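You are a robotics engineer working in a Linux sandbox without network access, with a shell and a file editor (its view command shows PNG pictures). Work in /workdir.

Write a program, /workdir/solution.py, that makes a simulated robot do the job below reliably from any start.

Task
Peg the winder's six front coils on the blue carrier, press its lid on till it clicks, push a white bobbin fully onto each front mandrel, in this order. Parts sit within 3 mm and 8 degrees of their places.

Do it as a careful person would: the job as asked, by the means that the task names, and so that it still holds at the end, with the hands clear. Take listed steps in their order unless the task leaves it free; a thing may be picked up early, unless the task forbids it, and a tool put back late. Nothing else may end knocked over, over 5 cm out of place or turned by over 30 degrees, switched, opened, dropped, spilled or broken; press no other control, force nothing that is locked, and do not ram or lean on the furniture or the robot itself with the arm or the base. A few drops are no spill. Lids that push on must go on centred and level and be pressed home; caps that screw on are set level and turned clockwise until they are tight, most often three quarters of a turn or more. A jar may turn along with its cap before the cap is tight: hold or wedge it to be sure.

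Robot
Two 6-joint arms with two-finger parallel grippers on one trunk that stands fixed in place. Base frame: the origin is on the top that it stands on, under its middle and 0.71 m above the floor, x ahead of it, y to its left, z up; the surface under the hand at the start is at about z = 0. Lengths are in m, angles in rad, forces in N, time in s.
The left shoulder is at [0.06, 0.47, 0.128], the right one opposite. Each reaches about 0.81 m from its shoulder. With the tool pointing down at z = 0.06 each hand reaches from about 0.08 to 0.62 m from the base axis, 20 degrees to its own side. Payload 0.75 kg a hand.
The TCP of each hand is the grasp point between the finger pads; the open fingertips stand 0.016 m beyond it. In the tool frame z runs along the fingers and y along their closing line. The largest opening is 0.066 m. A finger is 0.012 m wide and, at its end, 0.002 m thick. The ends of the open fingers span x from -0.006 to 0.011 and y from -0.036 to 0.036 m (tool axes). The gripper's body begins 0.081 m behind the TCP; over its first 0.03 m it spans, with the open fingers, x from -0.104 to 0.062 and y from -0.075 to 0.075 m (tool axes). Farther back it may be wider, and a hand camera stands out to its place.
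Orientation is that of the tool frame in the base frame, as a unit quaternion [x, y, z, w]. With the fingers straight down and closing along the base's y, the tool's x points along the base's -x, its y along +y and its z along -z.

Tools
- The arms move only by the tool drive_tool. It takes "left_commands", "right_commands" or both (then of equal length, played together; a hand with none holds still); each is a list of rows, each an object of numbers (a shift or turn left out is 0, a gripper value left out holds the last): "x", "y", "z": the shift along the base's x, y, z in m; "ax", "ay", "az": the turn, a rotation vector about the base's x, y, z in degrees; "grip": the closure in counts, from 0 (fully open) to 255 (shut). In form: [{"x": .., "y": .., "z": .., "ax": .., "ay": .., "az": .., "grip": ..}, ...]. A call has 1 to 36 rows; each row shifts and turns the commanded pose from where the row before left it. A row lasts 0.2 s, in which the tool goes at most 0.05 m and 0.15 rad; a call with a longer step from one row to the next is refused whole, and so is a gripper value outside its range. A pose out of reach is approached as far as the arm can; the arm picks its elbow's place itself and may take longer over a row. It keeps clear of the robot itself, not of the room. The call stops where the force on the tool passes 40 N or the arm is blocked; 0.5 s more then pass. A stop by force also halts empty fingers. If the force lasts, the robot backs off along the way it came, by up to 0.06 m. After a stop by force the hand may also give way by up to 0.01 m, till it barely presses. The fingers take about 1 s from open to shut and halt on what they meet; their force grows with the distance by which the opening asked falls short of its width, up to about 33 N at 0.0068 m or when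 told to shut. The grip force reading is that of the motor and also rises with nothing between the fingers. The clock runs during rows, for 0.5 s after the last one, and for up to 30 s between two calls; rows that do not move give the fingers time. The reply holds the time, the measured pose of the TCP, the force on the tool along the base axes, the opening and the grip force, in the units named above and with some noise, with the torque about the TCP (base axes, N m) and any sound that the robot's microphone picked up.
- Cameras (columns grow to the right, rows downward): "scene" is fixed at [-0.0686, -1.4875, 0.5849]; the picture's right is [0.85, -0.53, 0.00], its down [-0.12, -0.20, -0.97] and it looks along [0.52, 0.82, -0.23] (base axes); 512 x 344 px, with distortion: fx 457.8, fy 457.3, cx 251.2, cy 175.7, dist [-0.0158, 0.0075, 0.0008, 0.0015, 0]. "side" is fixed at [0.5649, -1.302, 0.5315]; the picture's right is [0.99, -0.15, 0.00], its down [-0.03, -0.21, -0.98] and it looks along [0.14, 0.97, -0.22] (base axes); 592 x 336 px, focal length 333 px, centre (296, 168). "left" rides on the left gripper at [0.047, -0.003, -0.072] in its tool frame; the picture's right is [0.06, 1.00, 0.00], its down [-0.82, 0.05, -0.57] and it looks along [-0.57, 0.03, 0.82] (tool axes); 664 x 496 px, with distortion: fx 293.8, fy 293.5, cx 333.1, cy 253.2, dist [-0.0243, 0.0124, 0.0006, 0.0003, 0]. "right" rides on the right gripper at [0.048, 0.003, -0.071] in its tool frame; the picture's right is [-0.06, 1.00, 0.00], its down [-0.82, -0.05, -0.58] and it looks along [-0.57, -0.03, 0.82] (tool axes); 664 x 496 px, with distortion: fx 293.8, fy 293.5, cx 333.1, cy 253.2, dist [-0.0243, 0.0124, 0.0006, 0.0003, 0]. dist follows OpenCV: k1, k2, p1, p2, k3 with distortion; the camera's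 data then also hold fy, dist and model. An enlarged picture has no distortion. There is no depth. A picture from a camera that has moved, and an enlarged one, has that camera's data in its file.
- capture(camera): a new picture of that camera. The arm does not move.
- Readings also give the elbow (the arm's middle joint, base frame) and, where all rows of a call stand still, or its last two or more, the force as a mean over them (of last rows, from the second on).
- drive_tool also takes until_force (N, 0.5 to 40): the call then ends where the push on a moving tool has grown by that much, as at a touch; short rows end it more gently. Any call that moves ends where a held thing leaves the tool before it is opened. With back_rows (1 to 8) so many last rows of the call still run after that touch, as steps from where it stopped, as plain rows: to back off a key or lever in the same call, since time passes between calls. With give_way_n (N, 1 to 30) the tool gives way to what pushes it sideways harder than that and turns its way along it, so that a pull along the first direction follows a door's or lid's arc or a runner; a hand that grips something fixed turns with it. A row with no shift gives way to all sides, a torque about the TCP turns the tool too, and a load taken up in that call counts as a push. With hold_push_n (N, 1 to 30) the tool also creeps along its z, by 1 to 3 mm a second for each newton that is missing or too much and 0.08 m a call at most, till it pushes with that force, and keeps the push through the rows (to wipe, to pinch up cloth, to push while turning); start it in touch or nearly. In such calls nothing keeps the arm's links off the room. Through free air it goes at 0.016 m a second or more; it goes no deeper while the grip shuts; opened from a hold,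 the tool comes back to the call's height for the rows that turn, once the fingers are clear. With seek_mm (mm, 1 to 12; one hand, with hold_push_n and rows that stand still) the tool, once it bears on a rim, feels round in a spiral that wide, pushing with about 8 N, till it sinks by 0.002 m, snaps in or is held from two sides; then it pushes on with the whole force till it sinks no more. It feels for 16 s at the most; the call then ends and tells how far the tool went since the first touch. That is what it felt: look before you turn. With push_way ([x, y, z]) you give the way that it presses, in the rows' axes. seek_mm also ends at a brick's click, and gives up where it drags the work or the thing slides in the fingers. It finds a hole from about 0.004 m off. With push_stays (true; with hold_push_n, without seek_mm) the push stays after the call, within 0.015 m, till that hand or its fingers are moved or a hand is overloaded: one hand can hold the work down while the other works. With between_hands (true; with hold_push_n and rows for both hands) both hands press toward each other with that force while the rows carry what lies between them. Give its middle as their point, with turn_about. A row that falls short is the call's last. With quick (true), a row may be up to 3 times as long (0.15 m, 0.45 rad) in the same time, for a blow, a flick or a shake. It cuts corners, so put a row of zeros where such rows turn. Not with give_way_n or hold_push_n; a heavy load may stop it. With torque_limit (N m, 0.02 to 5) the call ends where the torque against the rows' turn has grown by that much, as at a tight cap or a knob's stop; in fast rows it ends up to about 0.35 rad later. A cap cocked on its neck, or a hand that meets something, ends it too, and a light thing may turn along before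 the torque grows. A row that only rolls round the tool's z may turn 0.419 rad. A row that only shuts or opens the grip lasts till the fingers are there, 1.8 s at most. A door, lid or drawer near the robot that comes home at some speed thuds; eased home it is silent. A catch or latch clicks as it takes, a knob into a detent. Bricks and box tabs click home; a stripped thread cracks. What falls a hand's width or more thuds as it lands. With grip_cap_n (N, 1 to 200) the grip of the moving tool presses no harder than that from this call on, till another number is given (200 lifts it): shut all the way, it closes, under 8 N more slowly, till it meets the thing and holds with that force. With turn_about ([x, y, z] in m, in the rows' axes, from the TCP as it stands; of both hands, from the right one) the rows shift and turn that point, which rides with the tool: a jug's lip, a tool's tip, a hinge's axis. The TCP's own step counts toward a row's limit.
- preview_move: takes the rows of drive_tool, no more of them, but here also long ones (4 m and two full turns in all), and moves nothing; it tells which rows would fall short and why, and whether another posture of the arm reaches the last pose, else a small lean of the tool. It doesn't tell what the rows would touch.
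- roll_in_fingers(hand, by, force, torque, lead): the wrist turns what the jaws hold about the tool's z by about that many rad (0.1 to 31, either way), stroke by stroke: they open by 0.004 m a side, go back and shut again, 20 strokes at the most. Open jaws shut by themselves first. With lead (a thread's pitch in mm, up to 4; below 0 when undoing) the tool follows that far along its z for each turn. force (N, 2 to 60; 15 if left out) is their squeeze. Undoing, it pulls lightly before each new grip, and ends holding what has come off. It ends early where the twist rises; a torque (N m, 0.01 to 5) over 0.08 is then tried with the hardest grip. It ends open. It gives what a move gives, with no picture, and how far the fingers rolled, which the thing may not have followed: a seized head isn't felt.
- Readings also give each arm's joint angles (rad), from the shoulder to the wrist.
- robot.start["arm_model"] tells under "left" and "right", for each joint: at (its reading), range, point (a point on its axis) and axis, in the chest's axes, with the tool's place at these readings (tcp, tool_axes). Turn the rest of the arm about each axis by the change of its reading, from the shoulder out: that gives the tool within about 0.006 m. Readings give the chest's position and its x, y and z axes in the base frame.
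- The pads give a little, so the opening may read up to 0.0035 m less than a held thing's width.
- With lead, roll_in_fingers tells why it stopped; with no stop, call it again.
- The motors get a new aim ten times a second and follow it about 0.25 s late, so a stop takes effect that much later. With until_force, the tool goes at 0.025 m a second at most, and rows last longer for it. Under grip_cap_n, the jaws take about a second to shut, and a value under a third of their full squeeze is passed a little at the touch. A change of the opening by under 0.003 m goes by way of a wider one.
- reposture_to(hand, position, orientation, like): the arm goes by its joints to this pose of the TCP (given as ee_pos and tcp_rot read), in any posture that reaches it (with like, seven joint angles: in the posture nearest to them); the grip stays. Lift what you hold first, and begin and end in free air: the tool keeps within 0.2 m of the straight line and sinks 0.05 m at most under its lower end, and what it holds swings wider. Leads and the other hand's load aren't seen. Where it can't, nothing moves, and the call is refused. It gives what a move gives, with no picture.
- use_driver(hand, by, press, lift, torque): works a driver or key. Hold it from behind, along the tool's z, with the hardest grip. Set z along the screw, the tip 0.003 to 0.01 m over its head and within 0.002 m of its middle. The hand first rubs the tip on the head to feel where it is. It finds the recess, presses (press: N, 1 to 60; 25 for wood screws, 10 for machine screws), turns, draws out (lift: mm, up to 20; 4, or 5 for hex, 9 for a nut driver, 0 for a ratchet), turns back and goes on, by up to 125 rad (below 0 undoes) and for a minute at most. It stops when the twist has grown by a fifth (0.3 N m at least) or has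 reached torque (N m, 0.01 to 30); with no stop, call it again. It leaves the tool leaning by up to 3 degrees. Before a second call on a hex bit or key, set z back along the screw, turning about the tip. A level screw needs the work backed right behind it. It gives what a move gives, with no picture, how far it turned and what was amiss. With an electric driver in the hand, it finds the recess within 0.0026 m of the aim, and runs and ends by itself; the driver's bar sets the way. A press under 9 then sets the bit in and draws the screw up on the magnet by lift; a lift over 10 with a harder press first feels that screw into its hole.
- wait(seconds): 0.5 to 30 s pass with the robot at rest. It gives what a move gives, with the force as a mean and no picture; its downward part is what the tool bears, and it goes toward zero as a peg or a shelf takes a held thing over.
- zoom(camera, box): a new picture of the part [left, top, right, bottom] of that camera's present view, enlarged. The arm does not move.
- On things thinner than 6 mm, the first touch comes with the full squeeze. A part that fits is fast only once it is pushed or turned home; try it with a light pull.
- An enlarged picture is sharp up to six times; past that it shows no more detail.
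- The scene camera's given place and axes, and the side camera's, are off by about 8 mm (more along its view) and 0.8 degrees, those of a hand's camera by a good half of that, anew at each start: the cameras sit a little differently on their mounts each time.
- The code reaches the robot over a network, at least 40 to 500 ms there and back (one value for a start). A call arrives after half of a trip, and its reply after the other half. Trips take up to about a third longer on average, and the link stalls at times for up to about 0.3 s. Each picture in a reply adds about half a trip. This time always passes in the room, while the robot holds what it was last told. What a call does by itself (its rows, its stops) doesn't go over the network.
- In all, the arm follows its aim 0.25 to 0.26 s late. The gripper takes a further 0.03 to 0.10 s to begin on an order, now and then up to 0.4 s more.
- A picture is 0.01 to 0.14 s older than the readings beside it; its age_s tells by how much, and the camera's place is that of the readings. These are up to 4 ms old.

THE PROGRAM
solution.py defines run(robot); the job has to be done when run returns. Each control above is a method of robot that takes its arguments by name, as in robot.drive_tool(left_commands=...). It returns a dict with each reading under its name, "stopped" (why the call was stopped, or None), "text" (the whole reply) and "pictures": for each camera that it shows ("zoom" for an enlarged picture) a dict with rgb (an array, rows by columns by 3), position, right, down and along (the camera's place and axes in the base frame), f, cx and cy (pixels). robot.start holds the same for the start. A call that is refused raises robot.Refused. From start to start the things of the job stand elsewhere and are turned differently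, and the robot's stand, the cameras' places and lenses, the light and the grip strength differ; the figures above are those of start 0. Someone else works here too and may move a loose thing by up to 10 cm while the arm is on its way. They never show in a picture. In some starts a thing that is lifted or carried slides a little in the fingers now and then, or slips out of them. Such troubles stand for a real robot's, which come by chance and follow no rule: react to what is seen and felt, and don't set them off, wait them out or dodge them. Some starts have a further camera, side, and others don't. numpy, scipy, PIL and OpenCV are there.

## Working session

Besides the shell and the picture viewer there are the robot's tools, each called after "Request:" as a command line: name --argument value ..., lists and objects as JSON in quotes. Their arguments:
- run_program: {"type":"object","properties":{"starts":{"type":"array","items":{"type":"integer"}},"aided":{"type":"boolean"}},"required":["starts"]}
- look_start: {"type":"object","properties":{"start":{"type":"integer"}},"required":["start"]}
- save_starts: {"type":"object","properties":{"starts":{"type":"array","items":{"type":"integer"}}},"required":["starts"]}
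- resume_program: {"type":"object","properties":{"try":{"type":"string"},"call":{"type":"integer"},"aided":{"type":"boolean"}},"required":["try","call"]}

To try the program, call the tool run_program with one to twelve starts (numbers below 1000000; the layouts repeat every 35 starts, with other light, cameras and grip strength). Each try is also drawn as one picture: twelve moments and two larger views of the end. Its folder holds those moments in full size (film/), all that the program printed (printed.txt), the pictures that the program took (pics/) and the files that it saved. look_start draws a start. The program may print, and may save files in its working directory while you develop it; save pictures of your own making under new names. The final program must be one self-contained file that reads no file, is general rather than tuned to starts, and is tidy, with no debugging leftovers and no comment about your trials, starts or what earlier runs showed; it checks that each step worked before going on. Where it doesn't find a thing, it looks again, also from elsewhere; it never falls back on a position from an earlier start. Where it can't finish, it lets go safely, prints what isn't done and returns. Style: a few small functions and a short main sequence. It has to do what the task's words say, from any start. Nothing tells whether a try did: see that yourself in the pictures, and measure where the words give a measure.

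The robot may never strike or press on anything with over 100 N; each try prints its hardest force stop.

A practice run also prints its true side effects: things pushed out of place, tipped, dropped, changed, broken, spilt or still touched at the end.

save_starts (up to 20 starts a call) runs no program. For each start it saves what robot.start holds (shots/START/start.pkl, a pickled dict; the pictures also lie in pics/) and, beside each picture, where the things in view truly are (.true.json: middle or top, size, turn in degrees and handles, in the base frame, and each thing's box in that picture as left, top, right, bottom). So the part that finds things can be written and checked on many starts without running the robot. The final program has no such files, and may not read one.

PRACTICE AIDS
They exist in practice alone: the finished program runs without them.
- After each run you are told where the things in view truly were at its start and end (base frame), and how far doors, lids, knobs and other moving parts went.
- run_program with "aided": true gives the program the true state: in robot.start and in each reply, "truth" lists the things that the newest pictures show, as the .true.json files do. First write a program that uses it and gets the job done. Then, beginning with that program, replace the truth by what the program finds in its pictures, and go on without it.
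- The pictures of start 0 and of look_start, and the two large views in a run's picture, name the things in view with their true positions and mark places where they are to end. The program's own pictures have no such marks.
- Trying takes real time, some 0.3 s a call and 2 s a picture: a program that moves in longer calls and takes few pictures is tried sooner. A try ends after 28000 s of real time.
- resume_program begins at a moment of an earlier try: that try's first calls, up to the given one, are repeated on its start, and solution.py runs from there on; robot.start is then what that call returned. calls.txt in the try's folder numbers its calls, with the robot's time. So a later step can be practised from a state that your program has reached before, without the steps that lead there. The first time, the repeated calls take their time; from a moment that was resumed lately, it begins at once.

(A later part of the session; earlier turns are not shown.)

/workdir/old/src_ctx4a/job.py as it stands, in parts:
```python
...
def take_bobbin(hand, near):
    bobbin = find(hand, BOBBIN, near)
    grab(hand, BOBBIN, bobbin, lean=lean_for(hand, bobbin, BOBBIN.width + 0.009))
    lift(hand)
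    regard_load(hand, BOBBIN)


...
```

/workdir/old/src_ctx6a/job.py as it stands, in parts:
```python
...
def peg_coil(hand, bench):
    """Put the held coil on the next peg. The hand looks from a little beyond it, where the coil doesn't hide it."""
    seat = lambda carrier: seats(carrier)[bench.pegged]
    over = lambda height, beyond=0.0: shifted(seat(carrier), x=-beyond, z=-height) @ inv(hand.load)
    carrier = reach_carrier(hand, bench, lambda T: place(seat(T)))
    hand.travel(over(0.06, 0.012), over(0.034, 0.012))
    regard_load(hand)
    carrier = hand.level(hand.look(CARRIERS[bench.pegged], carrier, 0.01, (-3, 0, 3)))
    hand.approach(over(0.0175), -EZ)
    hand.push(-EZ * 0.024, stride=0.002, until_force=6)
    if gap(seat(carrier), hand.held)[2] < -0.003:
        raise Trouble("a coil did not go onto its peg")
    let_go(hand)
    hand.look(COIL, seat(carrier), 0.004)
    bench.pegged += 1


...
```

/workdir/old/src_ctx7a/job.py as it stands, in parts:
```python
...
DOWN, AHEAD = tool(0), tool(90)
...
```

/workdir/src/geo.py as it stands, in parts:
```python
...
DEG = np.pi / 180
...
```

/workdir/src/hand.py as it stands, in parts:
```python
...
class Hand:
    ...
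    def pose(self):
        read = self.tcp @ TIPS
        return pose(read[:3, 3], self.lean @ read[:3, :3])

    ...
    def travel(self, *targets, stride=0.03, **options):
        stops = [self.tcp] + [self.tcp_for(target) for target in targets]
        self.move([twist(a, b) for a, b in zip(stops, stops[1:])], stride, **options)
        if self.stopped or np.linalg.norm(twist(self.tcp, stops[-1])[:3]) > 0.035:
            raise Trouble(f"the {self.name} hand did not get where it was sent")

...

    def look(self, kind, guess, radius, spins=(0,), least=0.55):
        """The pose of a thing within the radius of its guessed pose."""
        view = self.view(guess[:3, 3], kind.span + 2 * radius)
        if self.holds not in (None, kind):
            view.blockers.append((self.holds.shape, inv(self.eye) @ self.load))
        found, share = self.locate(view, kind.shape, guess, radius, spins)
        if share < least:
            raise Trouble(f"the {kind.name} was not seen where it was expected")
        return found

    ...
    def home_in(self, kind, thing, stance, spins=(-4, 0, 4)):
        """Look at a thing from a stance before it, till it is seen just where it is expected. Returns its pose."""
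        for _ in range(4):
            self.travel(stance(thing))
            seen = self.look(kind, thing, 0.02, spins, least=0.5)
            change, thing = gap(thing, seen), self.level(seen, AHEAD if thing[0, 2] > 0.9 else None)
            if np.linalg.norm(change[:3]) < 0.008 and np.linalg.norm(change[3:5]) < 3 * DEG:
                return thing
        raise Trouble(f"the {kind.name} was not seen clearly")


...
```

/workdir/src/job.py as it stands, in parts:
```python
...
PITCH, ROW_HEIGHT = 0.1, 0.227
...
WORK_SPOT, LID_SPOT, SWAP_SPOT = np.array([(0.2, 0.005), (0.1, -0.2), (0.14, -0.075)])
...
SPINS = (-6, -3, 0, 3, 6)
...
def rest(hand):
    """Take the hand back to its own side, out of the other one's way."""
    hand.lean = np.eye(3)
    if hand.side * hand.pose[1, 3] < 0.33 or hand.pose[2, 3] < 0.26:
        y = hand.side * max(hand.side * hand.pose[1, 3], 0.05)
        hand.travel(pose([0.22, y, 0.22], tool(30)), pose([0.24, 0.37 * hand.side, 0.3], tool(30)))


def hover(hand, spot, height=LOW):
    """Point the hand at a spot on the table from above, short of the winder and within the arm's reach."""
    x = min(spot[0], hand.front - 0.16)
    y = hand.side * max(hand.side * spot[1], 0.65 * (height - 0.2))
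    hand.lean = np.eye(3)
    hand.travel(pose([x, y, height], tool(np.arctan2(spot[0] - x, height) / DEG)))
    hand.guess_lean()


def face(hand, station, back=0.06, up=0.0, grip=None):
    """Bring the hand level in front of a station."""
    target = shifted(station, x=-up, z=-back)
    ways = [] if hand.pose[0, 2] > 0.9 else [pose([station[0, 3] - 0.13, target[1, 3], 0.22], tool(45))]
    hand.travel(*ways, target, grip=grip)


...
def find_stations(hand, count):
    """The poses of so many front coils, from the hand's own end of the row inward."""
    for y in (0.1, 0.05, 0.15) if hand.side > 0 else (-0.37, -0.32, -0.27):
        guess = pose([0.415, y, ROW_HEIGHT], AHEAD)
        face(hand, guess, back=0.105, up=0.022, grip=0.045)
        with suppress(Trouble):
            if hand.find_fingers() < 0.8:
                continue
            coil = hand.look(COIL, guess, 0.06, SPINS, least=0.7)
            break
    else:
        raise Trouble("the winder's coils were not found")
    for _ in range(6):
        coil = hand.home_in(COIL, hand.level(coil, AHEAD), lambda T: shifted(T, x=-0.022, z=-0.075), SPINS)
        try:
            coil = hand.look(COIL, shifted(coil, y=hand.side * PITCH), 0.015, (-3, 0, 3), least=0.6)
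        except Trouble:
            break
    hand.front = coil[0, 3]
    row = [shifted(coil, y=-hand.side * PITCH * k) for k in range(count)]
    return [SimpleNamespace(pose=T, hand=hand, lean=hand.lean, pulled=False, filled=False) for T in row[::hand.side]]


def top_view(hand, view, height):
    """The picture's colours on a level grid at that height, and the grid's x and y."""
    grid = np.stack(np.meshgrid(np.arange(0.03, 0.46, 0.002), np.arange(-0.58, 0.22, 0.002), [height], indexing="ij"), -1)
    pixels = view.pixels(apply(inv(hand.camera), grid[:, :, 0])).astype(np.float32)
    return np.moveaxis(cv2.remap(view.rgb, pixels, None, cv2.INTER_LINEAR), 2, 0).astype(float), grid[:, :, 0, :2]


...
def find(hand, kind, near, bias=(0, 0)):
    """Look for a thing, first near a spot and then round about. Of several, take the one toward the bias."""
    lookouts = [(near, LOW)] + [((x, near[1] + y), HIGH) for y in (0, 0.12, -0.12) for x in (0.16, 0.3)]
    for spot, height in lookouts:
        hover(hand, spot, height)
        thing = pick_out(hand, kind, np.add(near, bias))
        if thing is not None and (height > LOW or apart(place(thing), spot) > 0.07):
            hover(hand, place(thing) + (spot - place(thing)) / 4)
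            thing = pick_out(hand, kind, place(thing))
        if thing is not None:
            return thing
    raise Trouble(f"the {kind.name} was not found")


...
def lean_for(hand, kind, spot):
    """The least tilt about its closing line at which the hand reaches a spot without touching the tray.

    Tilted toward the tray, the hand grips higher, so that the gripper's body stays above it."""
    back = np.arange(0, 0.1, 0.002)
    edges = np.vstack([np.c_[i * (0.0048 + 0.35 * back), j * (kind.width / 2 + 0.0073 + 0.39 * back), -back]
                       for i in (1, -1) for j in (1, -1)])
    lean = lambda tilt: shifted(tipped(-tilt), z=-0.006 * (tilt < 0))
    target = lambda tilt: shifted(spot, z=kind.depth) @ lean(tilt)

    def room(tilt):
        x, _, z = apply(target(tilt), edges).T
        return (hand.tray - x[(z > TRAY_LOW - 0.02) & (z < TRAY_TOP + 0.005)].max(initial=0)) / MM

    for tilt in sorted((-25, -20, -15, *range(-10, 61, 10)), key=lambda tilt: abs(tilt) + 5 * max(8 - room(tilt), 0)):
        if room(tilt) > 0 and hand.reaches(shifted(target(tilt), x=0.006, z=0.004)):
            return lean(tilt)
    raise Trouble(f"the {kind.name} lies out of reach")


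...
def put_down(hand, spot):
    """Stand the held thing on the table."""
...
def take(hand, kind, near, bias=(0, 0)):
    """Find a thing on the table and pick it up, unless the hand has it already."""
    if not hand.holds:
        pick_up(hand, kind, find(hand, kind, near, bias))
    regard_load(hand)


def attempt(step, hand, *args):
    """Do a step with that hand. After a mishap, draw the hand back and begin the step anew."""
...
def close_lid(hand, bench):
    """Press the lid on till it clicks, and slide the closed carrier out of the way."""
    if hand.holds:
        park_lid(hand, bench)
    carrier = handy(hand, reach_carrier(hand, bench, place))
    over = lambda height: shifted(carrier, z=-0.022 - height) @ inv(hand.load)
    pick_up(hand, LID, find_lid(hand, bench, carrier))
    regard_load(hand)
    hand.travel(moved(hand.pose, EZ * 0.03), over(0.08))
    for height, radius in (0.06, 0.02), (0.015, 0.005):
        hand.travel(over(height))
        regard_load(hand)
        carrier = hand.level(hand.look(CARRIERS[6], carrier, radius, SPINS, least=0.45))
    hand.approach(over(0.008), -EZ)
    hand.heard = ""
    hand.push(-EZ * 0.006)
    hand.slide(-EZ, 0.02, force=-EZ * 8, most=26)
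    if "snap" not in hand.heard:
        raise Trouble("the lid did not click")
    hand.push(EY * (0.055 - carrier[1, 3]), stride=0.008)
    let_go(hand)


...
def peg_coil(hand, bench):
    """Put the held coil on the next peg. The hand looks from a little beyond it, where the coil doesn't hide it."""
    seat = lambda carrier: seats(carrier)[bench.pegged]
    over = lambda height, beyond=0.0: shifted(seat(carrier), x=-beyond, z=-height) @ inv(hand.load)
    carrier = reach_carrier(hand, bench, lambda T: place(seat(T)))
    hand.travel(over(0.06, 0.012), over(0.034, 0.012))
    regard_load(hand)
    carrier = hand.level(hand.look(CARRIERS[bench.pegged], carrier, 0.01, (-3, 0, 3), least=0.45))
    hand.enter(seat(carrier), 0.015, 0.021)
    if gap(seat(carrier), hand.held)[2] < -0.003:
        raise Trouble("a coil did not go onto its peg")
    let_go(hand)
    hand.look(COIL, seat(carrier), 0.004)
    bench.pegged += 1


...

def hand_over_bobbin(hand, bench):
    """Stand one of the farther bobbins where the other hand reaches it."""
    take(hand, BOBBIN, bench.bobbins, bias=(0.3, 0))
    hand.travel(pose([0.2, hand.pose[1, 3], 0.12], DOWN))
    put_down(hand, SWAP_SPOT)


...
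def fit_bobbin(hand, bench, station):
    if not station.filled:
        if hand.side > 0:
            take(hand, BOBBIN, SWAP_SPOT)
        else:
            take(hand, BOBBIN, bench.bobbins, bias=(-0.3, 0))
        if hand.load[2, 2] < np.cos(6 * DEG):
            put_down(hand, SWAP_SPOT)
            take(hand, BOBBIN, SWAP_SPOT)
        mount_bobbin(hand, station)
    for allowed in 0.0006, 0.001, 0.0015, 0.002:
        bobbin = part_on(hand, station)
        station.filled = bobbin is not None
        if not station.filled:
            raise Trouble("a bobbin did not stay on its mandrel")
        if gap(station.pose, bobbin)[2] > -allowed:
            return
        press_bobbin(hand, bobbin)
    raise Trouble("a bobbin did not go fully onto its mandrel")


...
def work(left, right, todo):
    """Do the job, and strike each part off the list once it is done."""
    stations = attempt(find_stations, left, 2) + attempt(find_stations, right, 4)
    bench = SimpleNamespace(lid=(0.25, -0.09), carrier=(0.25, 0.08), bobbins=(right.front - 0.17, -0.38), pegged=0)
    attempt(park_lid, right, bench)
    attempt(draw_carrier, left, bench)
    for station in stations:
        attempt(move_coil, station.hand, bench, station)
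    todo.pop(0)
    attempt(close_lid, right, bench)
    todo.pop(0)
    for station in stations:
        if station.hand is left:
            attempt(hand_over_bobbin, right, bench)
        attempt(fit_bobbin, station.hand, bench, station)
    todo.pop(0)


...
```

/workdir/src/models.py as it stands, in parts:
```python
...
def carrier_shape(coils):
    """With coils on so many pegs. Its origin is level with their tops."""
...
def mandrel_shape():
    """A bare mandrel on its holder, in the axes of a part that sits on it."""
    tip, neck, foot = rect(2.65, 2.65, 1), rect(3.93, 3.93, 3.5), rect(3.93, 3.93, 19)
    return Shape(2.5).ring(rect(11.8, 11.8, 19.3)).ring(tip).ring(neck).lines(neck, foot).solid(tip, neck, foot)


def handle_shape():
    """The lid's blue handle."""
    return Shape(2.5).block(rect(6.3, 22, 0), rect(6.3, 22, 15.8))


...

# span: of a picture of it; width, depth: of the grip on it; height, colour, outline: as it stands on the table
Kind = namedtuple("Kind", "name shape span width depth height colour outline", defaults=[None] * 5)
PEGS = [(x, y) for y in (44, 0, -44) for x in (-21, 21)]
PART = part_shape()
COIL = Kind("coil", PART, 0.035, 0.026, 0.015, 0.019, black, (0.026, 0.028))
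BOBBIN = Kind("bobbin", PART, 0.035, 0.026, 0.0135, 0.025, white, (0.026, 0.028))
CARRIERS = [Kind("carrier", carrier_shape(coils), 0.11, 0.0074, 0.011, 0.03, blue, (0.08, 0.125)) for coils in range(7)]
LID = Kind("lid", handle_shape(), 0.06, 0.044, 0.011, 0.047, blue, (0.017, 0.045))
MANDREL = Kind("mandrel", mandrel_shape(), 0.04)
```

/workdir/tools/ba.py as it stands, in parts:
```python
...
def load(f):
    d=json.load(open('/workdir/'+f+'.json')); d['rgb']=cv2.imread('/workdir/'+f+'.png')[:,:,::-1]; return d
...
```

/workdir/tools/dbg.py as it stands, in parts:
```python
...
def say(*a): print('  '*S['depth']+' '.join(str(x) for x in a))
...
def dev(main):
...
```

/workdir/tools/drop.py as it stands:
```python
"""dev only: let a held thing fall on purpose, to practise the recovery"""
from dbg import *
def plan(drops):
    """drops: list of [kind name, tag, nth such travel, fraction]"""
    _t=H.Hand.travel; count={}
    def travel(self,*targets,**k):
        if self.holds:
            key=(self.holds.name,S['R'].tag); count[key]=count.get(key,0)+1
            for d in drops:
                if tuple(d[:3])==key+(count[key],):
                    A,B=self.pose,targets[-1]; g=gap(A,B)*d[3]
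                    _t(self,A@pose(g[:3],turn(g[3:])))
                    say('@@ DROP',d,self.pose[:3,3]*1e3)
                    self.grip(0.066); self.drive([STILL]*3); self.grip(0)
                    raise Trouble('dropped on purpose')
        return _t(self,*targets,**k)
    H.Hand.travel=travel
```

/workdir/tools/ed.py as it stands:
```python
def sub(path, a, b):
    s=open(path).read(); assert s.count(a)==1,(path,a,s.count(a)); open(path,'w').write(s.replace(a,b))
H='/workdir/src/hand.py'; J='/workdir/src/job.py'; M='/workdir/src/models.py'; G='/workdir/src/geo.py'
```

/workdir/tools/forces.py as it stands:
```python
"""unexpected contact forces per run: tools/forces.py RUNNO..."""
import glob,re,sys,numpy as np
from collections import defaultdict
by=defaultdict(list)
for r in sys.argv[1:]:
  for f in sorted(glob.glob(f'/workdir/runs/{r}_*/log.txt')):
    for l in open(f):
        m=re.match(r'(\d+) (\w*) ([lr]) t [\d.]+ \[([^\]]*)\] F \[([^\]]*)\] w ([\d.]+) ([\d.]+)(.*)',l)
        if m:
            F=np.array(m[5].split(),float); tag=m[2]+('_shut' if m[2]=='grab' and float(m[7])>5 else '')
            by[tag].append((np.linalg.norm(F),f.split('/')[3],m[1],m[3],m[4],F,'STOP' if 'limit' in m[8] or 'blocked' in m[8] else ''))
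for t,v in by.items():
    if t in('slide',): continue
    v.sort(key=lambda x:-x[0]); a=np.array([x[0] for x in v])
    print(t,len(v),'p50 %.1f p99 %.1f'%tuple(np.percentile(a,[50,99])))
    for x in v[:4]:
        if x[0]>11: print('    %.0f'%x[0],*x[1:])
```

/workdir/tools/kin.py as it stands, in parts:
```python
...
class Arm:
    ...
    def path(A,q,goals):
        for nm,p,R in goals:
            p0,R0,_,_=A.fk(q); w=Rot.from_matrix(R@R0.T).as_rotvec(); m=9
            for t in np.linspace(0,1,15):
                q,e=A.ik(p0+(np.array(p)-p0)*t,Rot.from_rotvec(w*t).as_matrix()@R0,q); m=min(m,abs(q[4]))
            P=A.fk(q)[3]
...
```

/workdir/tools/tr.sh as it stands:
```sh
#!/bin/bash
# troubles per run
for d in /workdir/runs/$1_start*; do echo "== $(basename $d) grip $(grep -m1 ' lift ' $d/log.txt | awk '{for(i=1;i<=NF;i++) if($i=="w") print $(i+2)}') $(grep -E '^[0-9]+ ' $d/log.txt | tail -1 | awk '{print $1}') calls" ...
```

```bash
cd /workdir && python - <<'E'
import sys; sys.path.insert(0,'tools')
from ed import *
sub(M,'''# span: of a picture of it; width, depth: of the grip on it; height, colour, outline: as it stands on the table
Kind = namedtuple("Kind", "name shape span width depth height colour outline", defaults=[None] * 5)''',
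'''# span: of a picture of it; least: the share of its edges that must show in it; width, depth: of the grip on it;
# height, colour, outline: as it stands on the table
Kind = namedtuple("Kind", "name shape span least width depth height colour outline", defaults=[None] * 5)''')
sub(M,'''COIL = Kind("coil", PART, 0.035, 0.026,''','''COIL = Kind("coil", PART, 0.035, 0.55, 0.026,''')
sub(M,'''Kind("bobbin", PART, 0.035, 0.026,''','''Kind("bobbin", PART, 0.035, 0.55, 0.026,''')
sub(M,'''CARRIERS = [Kind("carrier", carrier_shape(coils), 0.11, 0.0074, 0.011, 0.03, blue, (0.08, 0.125)) for coils in range(7)]''',
'''CARRIERS = [Kind("carrier", carrier_shape(n), 0.11, 0.53, 0.0074, 0.011, 0.03, blue, (0.08, 0.125)) for n in range(7)]''')
sub(M,'handle_shape(), 0.06, 0.044','handle_shape(), 0.06, 0.72, 0.044')
sub(M,'mandrel_shape(), 0.04)','mandrel_shape(), 0.04, 0.55)')
sub(H,'spins=(0,), least=0.55):','spins=(0,), least=None):')
sub(H,'if share < least:','if share < (least or kind.least):')
sub(H,'self.look(kind, thing, 0.02, spins, least=0.5)','self.look(kind, thing, 0.02, spins)')
sub(J,'radius, SPINS, least=0.45))','radius, SPINS))')
sub(J,'(-3, 0, 3), least=0.45))','(-3, 0, 3)))')
sub(J,'''    """Point the hand at a spot on the table from above, short of the winder and within the arm's reach."""
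    x = min(spot[0], hand.front - 0.16)
    y = hand.side * max(hand.side * spot[1], 0.65 * (height - 0.2))
''','''    """Point the hand at a spot on the table from above, between the trunk and the winder and within the arm's reach."""
    y = hand.side * max(hand.side * spot[1], 0.65 * (height - 0.2))
    x = np.clip(spot[0], 0.1 if 0.15 < abs(y) < 0.25 else 0.14, hand.front - 0.16)
''')
sub(J,'''    for y in (0.1, 0.05, 0.15) if hand.side > 0 else (-0.37, -0.32, -0.27):
        guess = pose([0.415, y, ROW_HEIGHT], AHEAD)
        face(hand, guess, back=0.105, up=0.022, grip=0.045)
''','''    for up, y in product((0.01, -0.025, 0.04), (0.1, 0.05, 0.15) if hand.side > 0 else (-0.37, -0.32, -0.27)):
        guess = pose([0.415, y, ROW_HEIGHT + up - 0.01], AHEAD)
        face(hand, guess, back=0.105, up=0.01, grip=0.045)
''')
sub(J,'''    for up, y in product((0.01, -0.025, 0.04), (0.1, 0.05, 0.15) if hand.side > 0 else (-0.37, -0.32, -0.27)):
        guess = pose([0.415, y, ROW_HEIGHT + up - 0.01], AHEAD)
''','''    for y, up in product((0.1, 0.05, 0.15) if hand.side > 0 else (-0.37, -0.32, -0.27), (0, -0.035, 0.035)):
        guess = pose([0.415, y, ROW_HEIGHT + up], AHEAD)
''')
sub(J,'np.arange(0.03, 0.46, 0.002)','np.arange(-0.06, 0.46, 0.002)')
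sub(J,'for x in (0.16, 0.3)]','for x in (0.16, 0.3, 0.04)]')
sub(J,"z=-0.006 * (tilt < 0))","z=-0.006 * (tilt < 0 and kind is BOBBIN))")
sub(J,"Tilted toward the tray, the hand grips higher, so that the gripper's body stays above it.","Tilted toward the tray, the hand grips a bobbin higher, so that the gripper's body stays above the tray.")
sub(J,'''def hand_over_bobbin(hand, bench):
    """Stand one of the farther bobbins where the other hand reaches it."""
    take(hand, BOBBIN, bench.bobbins, bias=(0.3, 0))
    hand.travel(pose([0.2, hand.pose[1, 3], 0.12], DOWN))
    put_down(hand, SWAP_SPOT)
''','''def take_bobbin(hand, bench, farther=False):
    """Take the bobbin that waits at the swap spot, or else one of the nearer or farther ones from their plate."""
    if bench.waiting:
        take(hand, BOBBIN, SWAP_SPOT)
    else:
        take(hand, BOBBIN, bench.bobbins, bias=(0.3 if farther else -0.3, 0))
    bench.waiting = False


def stand_bobbin(hand, bench):
    """Stand a bobbin where both hands reach it."""
    take_bobbin(hand, bench, farther=True)
    hand.travel(pose([0.2, hand.pose[1, 3], 0.12], DOWN))
    put_down(hand, SWAP_SPOT)
    bench.waiting = True
''')
sub(J,'''        if hand.side > 0:
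            take(hand, BOBBIN, SWAP_SPOT)
        else:
            take(hand, BOBBIN, bench.bobbins, bias=(-0.3, 0))
        if hand.load[2, 2] < np.cos(6 * DEG):
            put_down(hand, SWAP_SPOT)
            take(hand, BOBBIN, SWAP_SPOT)
''','''        if hand.side > 0 and not hand.holds:
            attempt(stand_bobbin, hand.other, bench)
            rest(hand.other)
        take_bobbin(hand, bench)
        if hand.load[2, 2] < np.cos(6 * DEG):
            stand_bobbin(hand, bench)
            take_bobbin(hand, bench)
''')
sub(J,'''        if station.hand is left:
            attempt(hand_over_bobbin, right, bench)
''','')
sub(J,'''    bench = SimpleNamespace(lid=(0.25, -0.09), carrier=(0.25, 0.08), bobbins=(right.front - 0.17, -0.38), pegged=0)
''','''    bench = SimpleNamespace(lid=(0.25, -0.09), carrier=(0.25, 0.08), bobbins=(right.front - 0.17, -0.38),
                            pegged=0, waiting=False)
''')
E
grep -n "stand_bobbin" -B2 -A8 src/job.py | sed -n 1,14p
```

```text
389-
390-
391:def stand_bobbin(hand, bench):
392-    """Stand a bobbin where both hands reach it."""
393-    take_bobbin(hand, bench, farther=True)
394-    hand.travel(pose([0.2, hand.pose[1, 3], 0.12], DOWN))
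395-    put_down(hand, SWAP_SPOT)
396-    bench.waiting = True
397-
398-
399-def mount_bobbin(hand, station):
--
426-    if not station.filled:
427-        if hand.side > 0 and not hand.holds:
```

```bash
cd /workdir && cat > tools/shift.py <<'E'
"""dev only: leave things elsewhere than the program believes, to practise finding moved things"""
from drop import *
def shift(lid=None,bobbins=(),carrier=None):
    _p=J.put_down; todo={'lid':[lid] if lid else [],'bobbin':list(bobbins),'coil':[]}
    def put_down(hand,spot):
        l=todo[hand.holds.name]
        if l: spot=np.array(l.pop(0)); say('## SHIFT',hand.holds.name,spot*1e3)
        return _p(hand,spot)
    J.put_down=put_down
    _d=J.draw_carrier; c=[carrier] if carrier else []
    def draw(hand,bench):
        if c:
            keep_=J.WORK_SPOT; J.WORK_SPOT=np.array(c[0]); say('## SHIFT carrier',J.WORK_SPOT*1e3)
            try: _d(hand,bench); c.pop()
            finally: J.WORK_SPOT=keep_
            bench.carrier=(.25,.08)
        _d(hand,bench)
    J.draw_carrier=draw
START=int(os.getcwd().split('start')[-1]) if 'start' in os.getcwd() else -1
E
cat > solution.py <<'E'
import sys,os; sys.path.insert(0,'/workdir/tools')
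from shift import *
P={40:dict(lid=(.01,-.19),bobbins=[(.14,-.17),(.14,-.075),(.06,-.13)],carrier=(.11,.1)),
   41:dict(lid=(.03,-.14),bobbins=[(.235,-.075),(.08,-.1)],carrier=(.11,0)),
   42:dict(lid=(.03,-.27),bobbins=[(.1,-.16),(.14,-.075),(.2,-.12)],carrier=(.1,.16)),
   43:dict(lid=(.08,-.11),bobbins=[(.05,-.115)],carrier=(.2,-.05)),
   44:dict(lid=(.11,-.29),bobbins=[(.12,-.04)],carrier=(.13,-.03))}
shift(**P.get(START,{}))
run=dev(J.run)
E
python -c "
import sys; sys.path.insert(0,'tools'); import shift"
```

```text
(no output)
```

Request:
run_program --starts '[40,41,42,43,44,63,64,45,46,47]'

```text
start 40: the program ran to its end; ended at 966 s after 753 calls; force stops 0; side effects: none; picture: runs/037_start40/film.png
truly, at the start (base frame, m): blue coil carrier middle [0.307, 0.085, 0.013], turned -107.0 degrees; wound coil middle [0.448, 0.124, 0.227], turned -90.0 degrees; wound coil middle [0.448, 0.024, 0.227], turned -90.0 degrees; wound coil middle [0.448, -0.076, 0.227], turned -90.0 degrees; wound coil middle [0.448, -0.176, 0.227], turned -90.0 degrees; wound coil middle [0.448, -0.276, 0.227], turned -90.0 degrees; wound coil middle [0.448, -0.376, 0.227], turned -90.0 degrees; clear carrier lid middle [0.271, -0.082, 0.024], turned -24.0 degrees; wound coil middle [0.685, 0.124, 0.297], turned -90.0 degrees; wound coil middle [0.685, 0.024, 0.297], turned -90.0 degrees; wound coil middle [0.685, -0.076, 0.297], turned -90.0 degrees; wound coil middle [0.685, -0.176, 0.297], turned -90.0 degrees; wound coil middle [0.685, -0.276, 0.297], turned -90.0 degrees; wound coil middle [0.685, -0.376, 0.297], turned -90.0 degrees; white bobbin middle [0.307, -0.367, 0.019], turned -119.0 degrees; white bobbin middle [0.286, -0.405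, 0.019], turned -119.0 degrees
truly, at the end (base frame, m): blue coil carrier middle [0.192, 0.048, 0.013], turned -88.0 degrees; wound coil middle [0.211, 0.093, 0.021], turned -88.0 degrees; wound coil middle [0.17, 0.091, 0.021], turned -87.0 degrees; wound coil middle [0.213, 0.049, 0.021], turned -88.0 degrees; wound coil middle [0.172, 0.047, 0.021], turned -88.0 degrees; wound coil middle [0.215, 0.005, 0.021], turned -89.0 degrees; wound coil middle [0.173, 0.003, 0.021], turned -88.0 degrees; clear carrier lid middle [0.192, 0.048, 0.03], turned -88.0 degrees; wound coil middle [0.685, 0.124, 0.297], turned -90.0 degrees; wound coil middle [0.685, 0.024, 0.297], turned -90.0 degrees; wound coil middle [0.685, -0.076, 0.297], turned -90.0 degrees; wound coil middle [0.685, -0.176, 0.297], turned -90.0 degrees; wound coil middle [0.685, -0.276, 0.297], turned -90.0 degrees; wound coil middle [0.685, -0.376, 0.297], turned -90.0 degrees; white bobbin middle [0.449, 0.124, 0.227], turned -90.0 degrees; white bobbin middle [0.449, -0.376, 0.227], turned -90.0 degrees

start 41: the program ran to its end; ended at 841 s after 656 calls; force stops 0; side effects: none; picture: runs/037_start41/film.png
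truly, at the start (base frame, m): blue coil carrier middle [0.311, 0.087, 0.013], turned -90.0 degrees; wound coil middle [0.448, 0.124, 0.227], turned -90.0 degrees; wound coil middle [0.448, 0.024, 0.227], turned -90.0 degrees; wound coil middle [0.448, -0.076, 0.227], turned -90.0 degrees; wound coil middle [0.448, -0.176, 0.227], turned -90.0 degrees; wound coil middle [0.448, -0.276, 0.227], turned -90.0 degrees; wound coil middle [0.448, -0.376, 0.227], turned -90.0 degrees; clear carrier lid middle [0.283, -0.079, 0.024], turned -94.0 degrees; wound coil middle [0.685, 0.124, 0.297], turned -90.0 degrees; wound coil middle [0.685, 0.024, 0.297], turned -90.0 degrees; wound coil middle [0.685, -0.076, 0.297], turned -90.0 degrees; wound coil middle [0.685, -0.176, 0.297], turned -90.0 degrees; wound coil middle [0.685, -0.276, 0.297], turned -90.0 degrees; wound coil middle [0.685, -0.376, 0.297], turned -90.0 degrees; white bobbin middle [0.251, -0.357, 0.019], turned -61.0 degrees; white bobbin middle [0.273, -0.396, 0.019], turned -61.0 degrees
truly, at the end (base frame, m): blue coil carrier middle [0.2, 0.049, 0.013], turned -90.0 degrees; wound coil middle [0.222, 0.093, 0.021], turned -91.0 degrees; wound coil middle [0.18, 0.093, 0.021], turned -90.0 degrees; wound coil middle [0.222, 0.049, 0.021], turned -90.0 degrees; wound coil middle [0.179, 0.049, 0.021], turned -90.0 degrees; wound coil middle [0.221, 0.005, 0.021], turned -90.0 degrees; wound coil middle [0.179, 0.005, 0.021], turned -91.0 degrees; clear carrier lid middle [0.2, 0.049, 0.03], turned -90.0 degrees; wound coil middle [0.685, 0.124, 0.297], turned -90.0 degrees; wound coil middle [0.685, 0.024, 0.297], turned -90.0 degrees; wound coil middle [0.685, -0.076, 0.297], turned -90.0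 degrees; wound coil middle [0.685, -0.176, 0.297], turned -90.0 degrees; wound coil middle [0.685, -0.276, 0.297], turned -90.0 degrees; white bobbin middle [0.449, -0.276, 0.227], turned -90.0 degrees; white bobbin middle [0.449, 0.024, 0.227], turned -90.0 degrees; white bobbin middle [0.449, 0.124, 0.227], turned -90.0 degrees

start 42: the program ran to its end; ended at 1278 s after 741 calls; force stops 0; side effects: none; picture: runs/037_start42/film.png
truly, at the start (base frame, m): blue coil carrier middle [0.265, 0.098, 0.013], turned -97.0 degrees; wound coil middle [0.448, 0.124, 0.227], turned -90.0 degrees; wound coil middle [0.448, 0.024, 0.227], turned -90.0 degrees; wound coil middle [0.448, -0.076, 0.227], turned -90.0 degrees; wound coil middle [0.448, -0.176, 0.227], turned -90.0 degrees; wound coil middle [0.448, -0.276, 0.227], turned -90.0 degrees; wound coil middle [0.448, -0.376, 0.227], turned -90.0 degrees; clear carrier lid middle [0.258, -0.07, 0.024], turned -87.0 degrees; wound coil middle [0.685, -0.076, 0.297], turned -90.0 degrees; wound coil middle [0.685, -0.176, 0.297], turned -90.0 degrees; wound coil middle [0.685, -0.276, 0.297], turned -90.0 degrees; wound coil middle [0.685, -0.376, 0.297], turned -90.0 degrees; white bobbin middle [0.297, -0.361, 0.019], turned -108.0 degrees; white bobbin middle [0.284, -0.403, 0.019], turned -108.0 degrees; white bobbin middle [0.271, -0.445, 0.019], turned -108.0 degrees; white bobbin middle [0.257, -0.348, 0.019], turned -108.0 degrees
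truly, at the end (base frame, m): blue coil carrier middle [0.199, 0.063, 0.013], turned -91.0 degrees; wound coil middle [0.22, 0.107, 0.021], turned -91.0 degrees; wound coil middle [0.178, 0.107, 0.021], turned -91.0 degrees; wound coil middle [0.22, 0.063, 0.021], turned -91.0 degrees; wound coil middle [0.178, 0.063, 0.021], turned -90.0 degrees; wound coil middle [0.219, 0.019, 0.021], turned -90.0 degrees; wound coil middle [0.177, 0.019, 0.021], turned -91.0 degrees; clear carrier lid middle [0.199, 0.063, 0.03], turned -91.0 degrees; wound coil middle [0.685, -0.076, 0.297], turned -90.0 degrees; wound coil middle [0.685, -0.176, 0.297], turned -90.0 degrees; wound coil middle [0.685, -0.276, 0.297], turned -90.0 degrees; wound coil middle [0.685, -0.376, 0.297], turned -90.0 degrees; white bobbin middle [0.449, 0.124, 0.227], turned -90.0 degrees; white bobbin middle [0.449, 0.024, 0.227], turned -90.0 degrees; white bobbin middle [0.449, -0.376, 0.227], turned -90.0 degrees; white bobbin middle [0.449, -0.276, 0.227], turned -90.0 degrees

start 43: the program ran to its end; ended at 1202 s after 1118 calls; force stops 1, the hardest at 40 N; side effects: none; picture: runs/037_start43/film.png
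truly, at the start (base frame, m): blue coil carrier middle [0.221, 0.084, 0.013], turned -91.0 degrees; wound coil middle [0.448, 0.124, 0.227], turned -90.0 degrees; wound coil middle [0.448, 0.024, 0.227], turned -90.0 degrees; wound coil middle [0.448, -0.076, 0.227], turned -90.0 degrees; wound coil middle [0.448, -0.176, 0.227], turned -90.0 degrees; wound coil middle [0.448, -0.276, 0.227], turned -90.0 degrees; wound coil middle [0.448, -0.376, 0.227], turned -90.0 degrees; clear carrier lid middle [0.268, -0.08, 0.024], turned -94.0 degrees; wound coil middle [0.685, 0.124, 0.297], turned -90.0 degrees; wound coil middle [0.685, 0.024, 0.297], turned -90.0 degrees; wound coil middle [0.685, -0.076, 0.297], turned -90.0 degrees; wound coil middle [0.685, -0.176, 0.297], turned -90.0 degrees; wound coil middle [0.685, -0.276, 0.297], turned -90.0 degrees; wound coil middle [0.685, -0.376, 0.297], turned -90.0 degrees; white bobbin middle [0.284, -0.326, 0.019], turned -106.0 degrees; white bobbin middle [0.272, -0.368, 0.019], turned -106.0 degrees
truly, at the end (base frame, m): blue coil carrier middle [0.206, 0.053, 0.013], turned -91.0 degrees; wound coil middle [0.228, 0.096, 0.021], turned -91.0 degrees; wound coil middle [0.186, 0.097, 0.021], turned -90.0 degrees; wound coil middle [0.227, 0.052, 0.021], turned -91.0 degrees; wound coil middle [0.185, 0.053, 0.021], turned -91.0 degrees; wound coil middle [0.226, 0.008, 0.021], turned -91.0 degrees; wound coil middle [0.184, 0.009, 0.021], turned -91.0 degrees; clear carrier lid middle [0.206, 0.053, 0.03], turned -91.0 degrees; wound coil middle [0.685, 0.124, 0.297], turned -90.0 degrees; wound coil middle [0.685, 0.024, 0.297], turned -90.0 degrees; wound coil middle [0.685, -0.076, 0.297], turned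 -90.0 degrees; wound coil middle [0.685, -0.176, 0.297], turned -90.0 degrees; wound coil middle [0.685, -0.276, 0.297], turned -90.0 degrees; wound coil middle [0.685, -0.376, 0.297], turned -90.0 degrees; white bobbin middle [0.054, -0.114, 0.013], turned -162.0 degrees; white bobbin middle [0.449, 0.024, 0.227], turned -90.0 degrees

start 44: the program ran to its end; ended at 839 s after 650 calls; force stops 0; side effects: none; picture: runs/037_start44/film.png
truly, at the start (base frame, m): blue coil carrier middle [0.283, 0.087, 0.013], turned -97.0 degrees; wound coil middle [0.448, 0.024, 0.227], turned -90.0 degrees; wound coil middle [0.448, -0.076, 0.227], turned -90.0 degrees; wound coil middle [0.448, -0.176, 0.227], turned -90.0 degrees; wound coil middle [0.448, -0.276, 0.227], turned -90.0 degrees; wound coil middle [0.448, -0.376, 0.227], turned -90.0 degrees; clear carrier lid middle [0.268, -0.074, 0.024], turned -90.0 degrees; wound coil middle [0.685, 0.124, 0.297], turned -90.0 degrees; wound coil middle [0.685, 0.024, 0.297], turned -90.0 degrees; wound coil middle [0.685, -0.076, 0.297], turned -90.0 degrees; wound coil middle [0.685, -0.176, 0.297], turned -90.0 degrees; wound coil middle [0.685, -0.276, 0.297], turned -90.0 degrees; wound coil middle [0.685, -0.376, 0.297], turned -90.0 degrees; white bobbin middle [0.259, -0.356, 0.019], turned -96.0 degrees; white bobbin middle [0.255, -0.4, 0.019], turned -96.0 degrees; white bobbin middle [0.25, -0.444, 0.019], turned -96.0 degrees
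truly, at the end (base frame, m): blue coil carrier middle [0.202, 0.051, 0.013], turned -93.0 degrees; wound coil middle [0.225, 0.093, 0.021], turned -93.0 degrees; wound coil middle [0.184, 0.096, 0.021], turned -93.0 degrees; wound coil middle [0.223, 0.05, 0.021], turned -94.0 degrees; wound coil middle [0.181, 0.052, 0.021], turned -93.0 degrees; wound coil middle [0.221, 0.006, 0.021], turned -93.0 degrees; wound coil middle [0.179, 0.008, 0.021], turned -94.0 degrees; clear carrier lid middle [0.202, 0.051, 0.03], turned -94.0 degrees; wound coil middle [0.685, 0.124, 0.297], turned -90.0 degrees; wound coil middle [0.685, 0.024, 0.297], turned -90.0 degrees; wound coil middle [0.685, -0.076, 0.297], turned -90.0 degrees; wound coil middle [0.685, -0.176, 0.297], turned -90.0 degrees; wound coil middle [0.685, -0.276, 0.297], turned -90.0 degrees; wound coil middle [0.685, -0.376, 0.297], turned -90.0 degrees; white bobbin middle [0.449, 0.124, 0.227], turned -90.0 degrees; white bobbin middle [0.449, 0.024, 0.227], turned -90.0 degrees

start 63: the program ran to its end; ended at 881 s after 628 calls; force stops 0; side effects: none; picture: runs/037_start63/film.png
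truly, at the start (base frame, m): blue coil carrier middle [0.169, 0.049, 0.013], turned -82.0 degrees; wound coil middle [0.398, 0.074, 0.227], turned -90.0 degrees; wound coil middle [0.398, -0.026, 0.227], turned -90.0 degrees; wound coil middle [0.398, -0.126, 0.227], turned -90.0 degrees; wound coil middle [0.398, -0.226, 0.227], turned -90.0 degrees; wound coil middle [0.398, -0.326, 0.227], turned -90.0 degrees; wound coil middle [0.398, -0.426, 0.227], turned -90.0 degrees; clear carrier lid middle [0.197, -0.118, 0.024], turned -82.0 degrees; wound coil middle [0.635, -0.226, 0.297], turned -90.0 degrees; wound coil middle [0.635, -0.326, 0.297], turned -90.0 degrees; wound coil middle [0.635, -0.426, 0.297], turned -90.0 degrees; white bobbin middle [0.22, -0.38, 0.019], turned -69.0 degrees; white bobbin middle [0.236, -0.421, 0.019], turned -69.0 degrees; white bobbin middle [0.252, -0.462, 0.019], turned -69.0 degrees; white bobbin middle [0.181, -0.395, 0.019], turned -69.0 degrees; white bobbin middle [0.197, -0.436, 0.019], turned -69.0 degrees
truly, at the end (base frame, m): blue coil carrier middle [0.201, 0.055, 0.013], turned -88.0 degrees; wound coil middle [0.221, 0.1, 0.021], turned -89.0 degrees; wound coil middle [0.179, 0.098, 0.021], turned -88.0 degrees; wound coil middle [0.222, 0.056, 0.021], turned -88.0 degrees; wound coil middle [0.18, 0.054, 0.021], turned -87.0 degrees; wound coil middle [0.224, 0.012, 0.021], turned -89.0 degrees; wound coil middle [0.182, 0.01, 0.021], turned -87.0 degrees; clear carrier lid middle [0.201, 0.055, 0.03], turned -88.0 degrees; wound coil middle [0.635, -0.226, 0.297], turned -90.0 degrees; wound coil middle [0.635, -0.326, 0.297], turned -90.0 degrees; wound coil middle [0.635, -0.426, 0.297], turned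 -90.0 degrees; white bobbin middle [0.399, -0.326, 0.227], turned -90.0 degrees; white bobbin middle [0.399, -0.026, 0.227], turned -90.0 degrees; white bobbin middle [0.399, 0.074, 0.227], turned -90.0 degrees; white bobbin middle [0.399, -0.126, 0.227], turned -90.0 degrees; white bobbin middle [0.399, -0.226, 0.227], turned -90.0 degrees
truly, parts that move: emergency stop knob slides from 0 (shut) to 7 (open) mm: 0 at the start, 0 to 0 on the way, 0 at the end; turret clamp lever turns from 0 (shut) to 55 (open) degrees: -0 at the start, -0 to -0 on the way, -0 at the end; tape strip length turns from 0 (shut) to 110 (open) degrees: -0 at the start, -0.1 to 0.1 on the way, -0.1 at the end; tape strip end turns from 0 (shut) to 110 (open) degrees: 61.6 at the start, -0 to 61.6 on the way, -0 at the end; turret handle turns from 0 (shut) to 180 (open) degrees: -0 at the start, -0 to -0 on the way, 0 at the end

start 64: the program ran to its end; ended at 1331 s after 947 calls; force stops 0; side effects: none; picture: runs/037_start64/film.png
truly, at the start (base frame, m): blue coil carrier middle [0.288, 0.087, 0.013], turned -96.0 degrees; wound coil middle [0.448, 0.124, 0.227], turned -90.0 degrees; wound coil middle [0.448, 0.024, 0.227], turned -90.0 degrees; wound coil middle [0.448, -0.076, 0.227], turned -90.0 degrees; wound coil middle [0.448, -0.176, 0.227], turned -90.0 degrees; wound coil middle [0.448, -0.276, 0.227], turned -90.0 degrees; wound coil middle [0.448, -0.376, 0.227], turned -90.0 degrees; clear carrier lid middle [0.224, -0.08, 0.024], turned -91.0 degrees; wound coil middle [0.685, 0.124, 0.297], turned -90.0 degrees; wound coil middle [0.685, 0.024, 0.297], turned -90.0 degrees; wound coil middle [0.685, -0.076, 0.297], turned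 -90.0 degrees; wound coil middle [0.685, -0.176, 0.297], turned -90.0 degrees; wound coil middle [0.685, -0.276, 0.297], turned -90.0 degrees; wound coil middle [0.685, -0.376, 0.297], turned -90.0 degrees; white bobbin middle [0.285, -0.367, 0.019], turned -115.0 degrees; white bobbin middle [0.266, -0.407, 0.019], turned -115.0 degrees
truly, at the end (base frame, m): blue coil carrier middle [0.207, 0.053, 0.013], turned -92.0 degrees; wound coil middle [0.229, 0.096, 0.021], turned -91.0 degrees; wound coil middle [0.188, 0.098, 0.021], turned -92.0 degrees; wound coil middle [0.228, 0.052, 0.021], turned -92.0 degrees; wound coil middle [0.186, 0.054, 0.021], turned -91.0 degrees; wound coil middle [0.226, 0.008, 0.021], turned -91.0 degrees; wound coil middle [0.184, 0.01, 0.021], turned -90.0 degrees; clear carrier lid middle [0.207, 0.053, 0.03], turned -92.0 degrees; wound coil middle [0.685, 0.124, 0.297], turned -90.0 degrees; wound coil middle [0.685, 0.024, 0.297], turned -90.0 degrees; wound coil middle [0.685, -0.076, 0.297], turned -90.0 degrees; wound coil middle [0.685, -0.176, 0.297], turned -90.0 degrees; wound coil middle [0.685, -0.276, 0.297], turned -90.0 degrees; wound coil middle [0.685, -0.376, 0.297], turned -90.0 degrees; white bobbin middle [0.449, 0.124, 0.227], turned -90.0 degrees; white bobbin middle [0.449, -0.276, 0.227], turned -90.0 degrees

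start 45: the program ran to its end; ended at 817 s after 589 calls; force stops 0; side effects: none; picture: runs/037_start45/film.png
truly, at the start (base frame, m): blue coil carrier middle [0.292, 0.095, 0.013], turned -105.0 degrees; wound coil middle [0.448, 0.124, 0.227], turned -90.0 degrees; wound coil middle [0.448, 0.024, 0.227], turned -90.0 degrees; wound coil middle [0.448, -0.076, 0.227], turned -90.0 degrees; wound coil middle [0.448, -0.176, 0.227], turned -90.0 degrees; wound coil middle [0.448, -0.276, 0.227], turned -90.0 degrees; wound coil middle [0.448, -0.376, 0.227], turned -90.0 degrees; clear carrier lid middle [0.281, -0.077, 0.024], turned -82.0 degrees; wound coil middle [0.685, 0.124, 0.297], turned -90.0 degrees; wound coil middle [0.685, 0.024, 0.297], turned -90.0 degrees; wound coil middle [0.685, -0.076, 0.297], turned -90.0 degrees; wound coil middle [0.685, -0.176, 0.297], turned -90.0 degrees; wound coil middle [0.685, -0.276, 0.297], turned -90.0 degrees; wound coil middle [0.685, -0.376, 0.297], turned -90.0 degrees; white bobbin middle [0.304, -0.333, 0.019], turned -119.0 degrees; white bobbin middle [0.283, -0.372, 0.019], turned -119.0 degrees
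truly, at the end (base frame, m): blue coil carrier middle [0.21, 0.062, 0.013], turned -92.0 degrees; wound coil middle [0.233, 0.105, 0.021], turned -91.0 degrees; wound coil middle [0.191, 0.107, 0.021], turned -93.0 degrees; wound coil middle [0.231, 0.061, 0.021], turned -93.0 degrees; wound coil middle [0.189, 0.063, 0.021], turned -92.0 degrees; wound coil middle [0.229, 0.017, 0.021], turned -92.0 degrees; wound coil middle [0.187, 0.019, 0.021], turned -93.0 degrees; clear carrier lid middle [0.21, 0.062, 0.03], turned -93.0 degrees; wound coil middle [0.685, 0.124, 0.297], turned -90.0 degrees; wound coil middle [0.685, 0.024, 0.297], turned -90.0 degrees; wound coil middle [0.685, -0.076, 0.297], turned -90.0 degrees; wound coil middle [0.685, -0.176, 0.297], turned -90.0 degrees; wound coil middle [0.685, -0.276, 0.297], turned -90.0 degrees; wound coil middle [0.685, -0.376, 0.297], turned -90.0 degrees; white bobbin middle [0.449, 0.124, 0.227], turned -90.0 degrees; white bobbin middle [0.449, 0.024, 0.227], turned -90.0 degrees

start 46: the program ran to its end; ended at 771 s after 585 calls; force stops 0; side effects: none; picture: runs/037_start46/film.png
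truly, at the start (base frame, m): blue coil carrier middle [0.263, 0.094, 0.013], turned -79.0 degrees; wound coil middle [0.398, 0.124, 0.227], turned -90.0 degrees; wound coil middle [0.398, 0.024, 0.227], turned -90.0 degrees; wound coil middle [0.398, -0.076, 0.227], turned -90.0 degrees; wound coil middle [0.398, -0.176, 0.227], turned -90.0 degrees; wound coil middle [0.398, -0.276, 0.227], turned -90.0 degrees; wound coil middle [0.398, -0.376, 0.227], turned -90.0 degrees; clear carrier lid middle [0.222, -0.073, 0.024], turned -92.0 degrees; wound coil middle [0.635, 0.024, 0.297], turned -90.0 degrees; wound coil middle [0.635, -0.076, 0.297], turned -90.0 degrees; wound coil middle [0.635, -0.176, 0.297], turned -90.0 degrees; wound coil middle [0.635, -0.276, 0.297], turned -90.0 degrees; wound coil middle [0.635, -0.376, 0.297], turned -90.0 degrees; white bobbin middle [0.263, -0.334, 0.019], turned -87.0 degrees; white bobbin middle [0.265, -0.378, 0.019], turned -87.0 degrees; white bobbin middle [0.268, -0.422, 0.019], turned -87.0 degrees
truly, at the end (base frame, m): blue coil carrier middle [0.194, 0.055, 0.013], turned -88.0 degrees; wound coil middle [0.214, 0.1, 0.021], turned -88.0 degrees; wound coil middle [0.172, 0.099, 0.021], turned -88.0 degrees; wound coil middle [0.215, 0.056, 0.021], turned -88.0 degrees; wound coil middle [0.173, 0.055, 0.021], turned -88.0 degrees; wound coil middle [0.217, 0.012, 0.021], turned -88.0 degrees; wound coil middle [0.175, 0.011, 0.021], turned -87.0 degrees; clear carrier lid middle [0.194, 0.055, 0.03], turned -88.0 degrees; wound coil middle [0.635, 0.024, 0.297], turned -90.0 degrees; wound coil middle [0.635, -0.076, 0.297], turned -90.0 degrees; wound coil middle [0.635, -0.176, 0.297], turned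 -90.0 degrees; wound coil middle [0.635, -0.276, 0.297], turned -90.0 degrees; white bobbin middle [0.399, -0.376, 0.227], turned -90.0 degrees; white bobbin middle [0.399, 0.124, 0.227], turned -90.0 degrees; white bobbin middle [0.399, 0.024, 0.227], turned -90.0 degrees; white bobbin middle [0.399, -0.276, 0.227], turned -90.0 degrees

start 47: the program ran to its end; ended at 877 s after 598 calls; force stops 0; side effects: none; picture: runs/037_start47/film.png
truly, at the start (base frame, m): blue coil carrier middle [0.225, 0.106, 0.013], turned 173.0 degrees; wound coil middle [0.448, 0.124, 0.227], turned -90.0 degrees; wound coil middle [0.448, 0.024, 0.227], turned -90.0 degrees; wound coil middle [0.448, -0.076, 0.227], turned -90.0 degrees; wound coil middle [0.448, -0.176, 0.227], turned -90.0 degrees; wound coil middle [0.448, -0.276, 0.227], turned -90.0 degrees; wound coil middle [0.448, -0.376, 0.227], turned -90.0 degrees; clear carrier lid middle [0.257, -0.071, 0.024], turned -101.0 degrees; wound coil middle [0.685, 0.124, 0.297], turned -90.0 degrees; wound coil middle [0.685, 0.024, 0.297], turned -90.0 degrees; wound coil middle [0.685, -0.076, 0.297], turned -90.0 degrees; wound coil middle [0.685, -0.176, 0.297], turned -90.0 degrees; wound coil middle [0.685, -0.276, 0.297], turned -90.0 degrees; wound coil middle [0.685, -0.376, 0.297], turned -90.0 degrees; white bobbin middle [0.327, -0.356, 0.019], turned -110.0 degrees; white bobbin middle [0.312, -0.397, 0.019], turned -110.0 degrees
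truly, at the end (base frame, m): blue coil carrier middle [0.198, 0.065, 0.013], turned 92.0 degrees; wound coil middle [0.217, 0.11, 0.021], turned -88.0 degrees; wound coil middle [0.175, 0.108, 0.021], turned -87.0 degrees; wound coil middle [0.218, 0.066, 0.021], turned -87.0 degrees; wound coil middle [0.177, 0.065, 0.021], turned -88.0 degrees; wound coil middle [0.22, 0.022, 0.021], turned -88.0 degrees; wound coil middle [0.178, 0.021, 0.021], turned -88.0 degrees; clear carrier lid middle [0.198, 0.065, 0.03], turned -88.0 degrees; wound coil middle [0.685, 0.124, 0.297], turned -90.0 degrees; wound coil middle [0.685, 0.024, 0.297], turned -90.0 degrees; wound coil middle [0.685, -0.076, 0.297], turned -90.0 degrees; wound coil middle [0.685, -0.176, 0.297], turned -90.0 degrees; wound coil middle [0.685, -0.276, 0.297], turned -90.0 degrees; wound coil middle [0.685, -0.376, 0.297], turned -90.0 degrees; white bobbin middle [0.449, 0.124, 0.227], turned -90.0 degrees; white bobbin middle [0.449, 0.024, 0.227], turned -90.0 degrees
```

```bash
cd /workdir; tools/tr.sh 037 130 12; grep -H "lean -" runs/037_*/log.txt | tr -s ' ' | sed 's/runs.037_//; s/.log.txt//' | tr '\n' ' '; python tools/forces.py 037 | grep -B1 -E "^    " | cut -c1-120
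```

```text
== 037_start40 grip 32.8 753 calls
at 382 in lean_for : the bobbin lies out of reach | 
at 511 in lean_for : the bobbin lies out of reach | 
== 037_start41 grip 32.5 656 calls
== 037_start42 grip 32.1 741 calls
at 26 in regard_load : the lid sits badly in the fingers | 
27  r t 47.2 [270.  -72.2 128.9] F [1.8 2.5 0.8] w 0.0 23.3 stopped in row 1 (right hand): the held thing left the tool; the comma
at 386 in lean_for : the bobbin lies out of reach | 
at 498 in grab : the left hand did not get where it was sent | 
at 501 in rest : the left hand did not get where it was sent | 
== 037_start43 grip 20.8 1118 calls
at 373 in grab : the fingers missed the bobbin | 
at 731 in find : the bobbin was not found | 
at 807 in find : the bobbin was not found | 
at 883 in find : the bobbin was not found | 
at 961 in find : the bobbin was not found | 
at 1038 in find : the bobbin was not found | 
at 1116 in find : the bobbin was not found | 
Stopped, as the bobbin was not found. Not done: mounting all six bobbins.
== 037_start44 grip 32.1 650 calls
at 24 in grab : the lid was not seen | 
45 put_down r t 51.9 [ 116.8 -291.4   98.1] F [ 0.3 -0.7 -2.6] w 0.0 24.2 stopped in row 10 (right hand): the held thing left the 
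at 45 in put_down : the right hand did not get where it was sent | the held thing left the tool; the comm
== 037_start45 grip 32.8 589 calls
== 037_start46 grip 32.9 585 calls
== 037_start47 grip 20.2 598 calls
== 037_start63 grip 33.0 628 calls
== 037_start64 grip 32.0 947 calls
at 260 in pull_coil : a coil did not come off | 
at 742 in fit_bobbin : a bobbin did not go fully onto its mandrel | 
at 782 in fit_bobbin : a bobbin did not go fully onto its mandrel | 
at 823 in fit_bobbin : a bobbin did not go fully onto its mandrel | 
at 862 in fit_bobbin : a bobbin did not go fully onto its mandrel | 
at 903 in fit_bobbin : a bobbin did not go fully onto its mandrel | 
at 944 in fit_bobbin : a bobbin did not go fully onto its mandrel | 
Stopped, as a bobbin did not go fully onto its mandrel. Not done: mounting all six bobbins.
start63: lean -10 start63: lean -10 start64: lean -15 approach 953 p50 2.5 p99 8.6
    14 037_start64 631 r  413.9 -412.6  219.  [-13.7  -2.4   1. ] 
    12 037_start64 641 r  414.  -411.4  220.5 [-12.4  -0.9  -0.5] 
    12 037_start64 635 r  413.9 -413.7  221.  [-11.6   0.    0.9] 
    11 037_start64 642 r  413.7 -410.9  221.  [-11.4  -1.4   0.3] 
--
let_go 366 p50 2.3 p99 6.1
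    13 037_start45 585 r  444.1 -388.5  231.9 [-11.5  -5.7  -0.1] 
```

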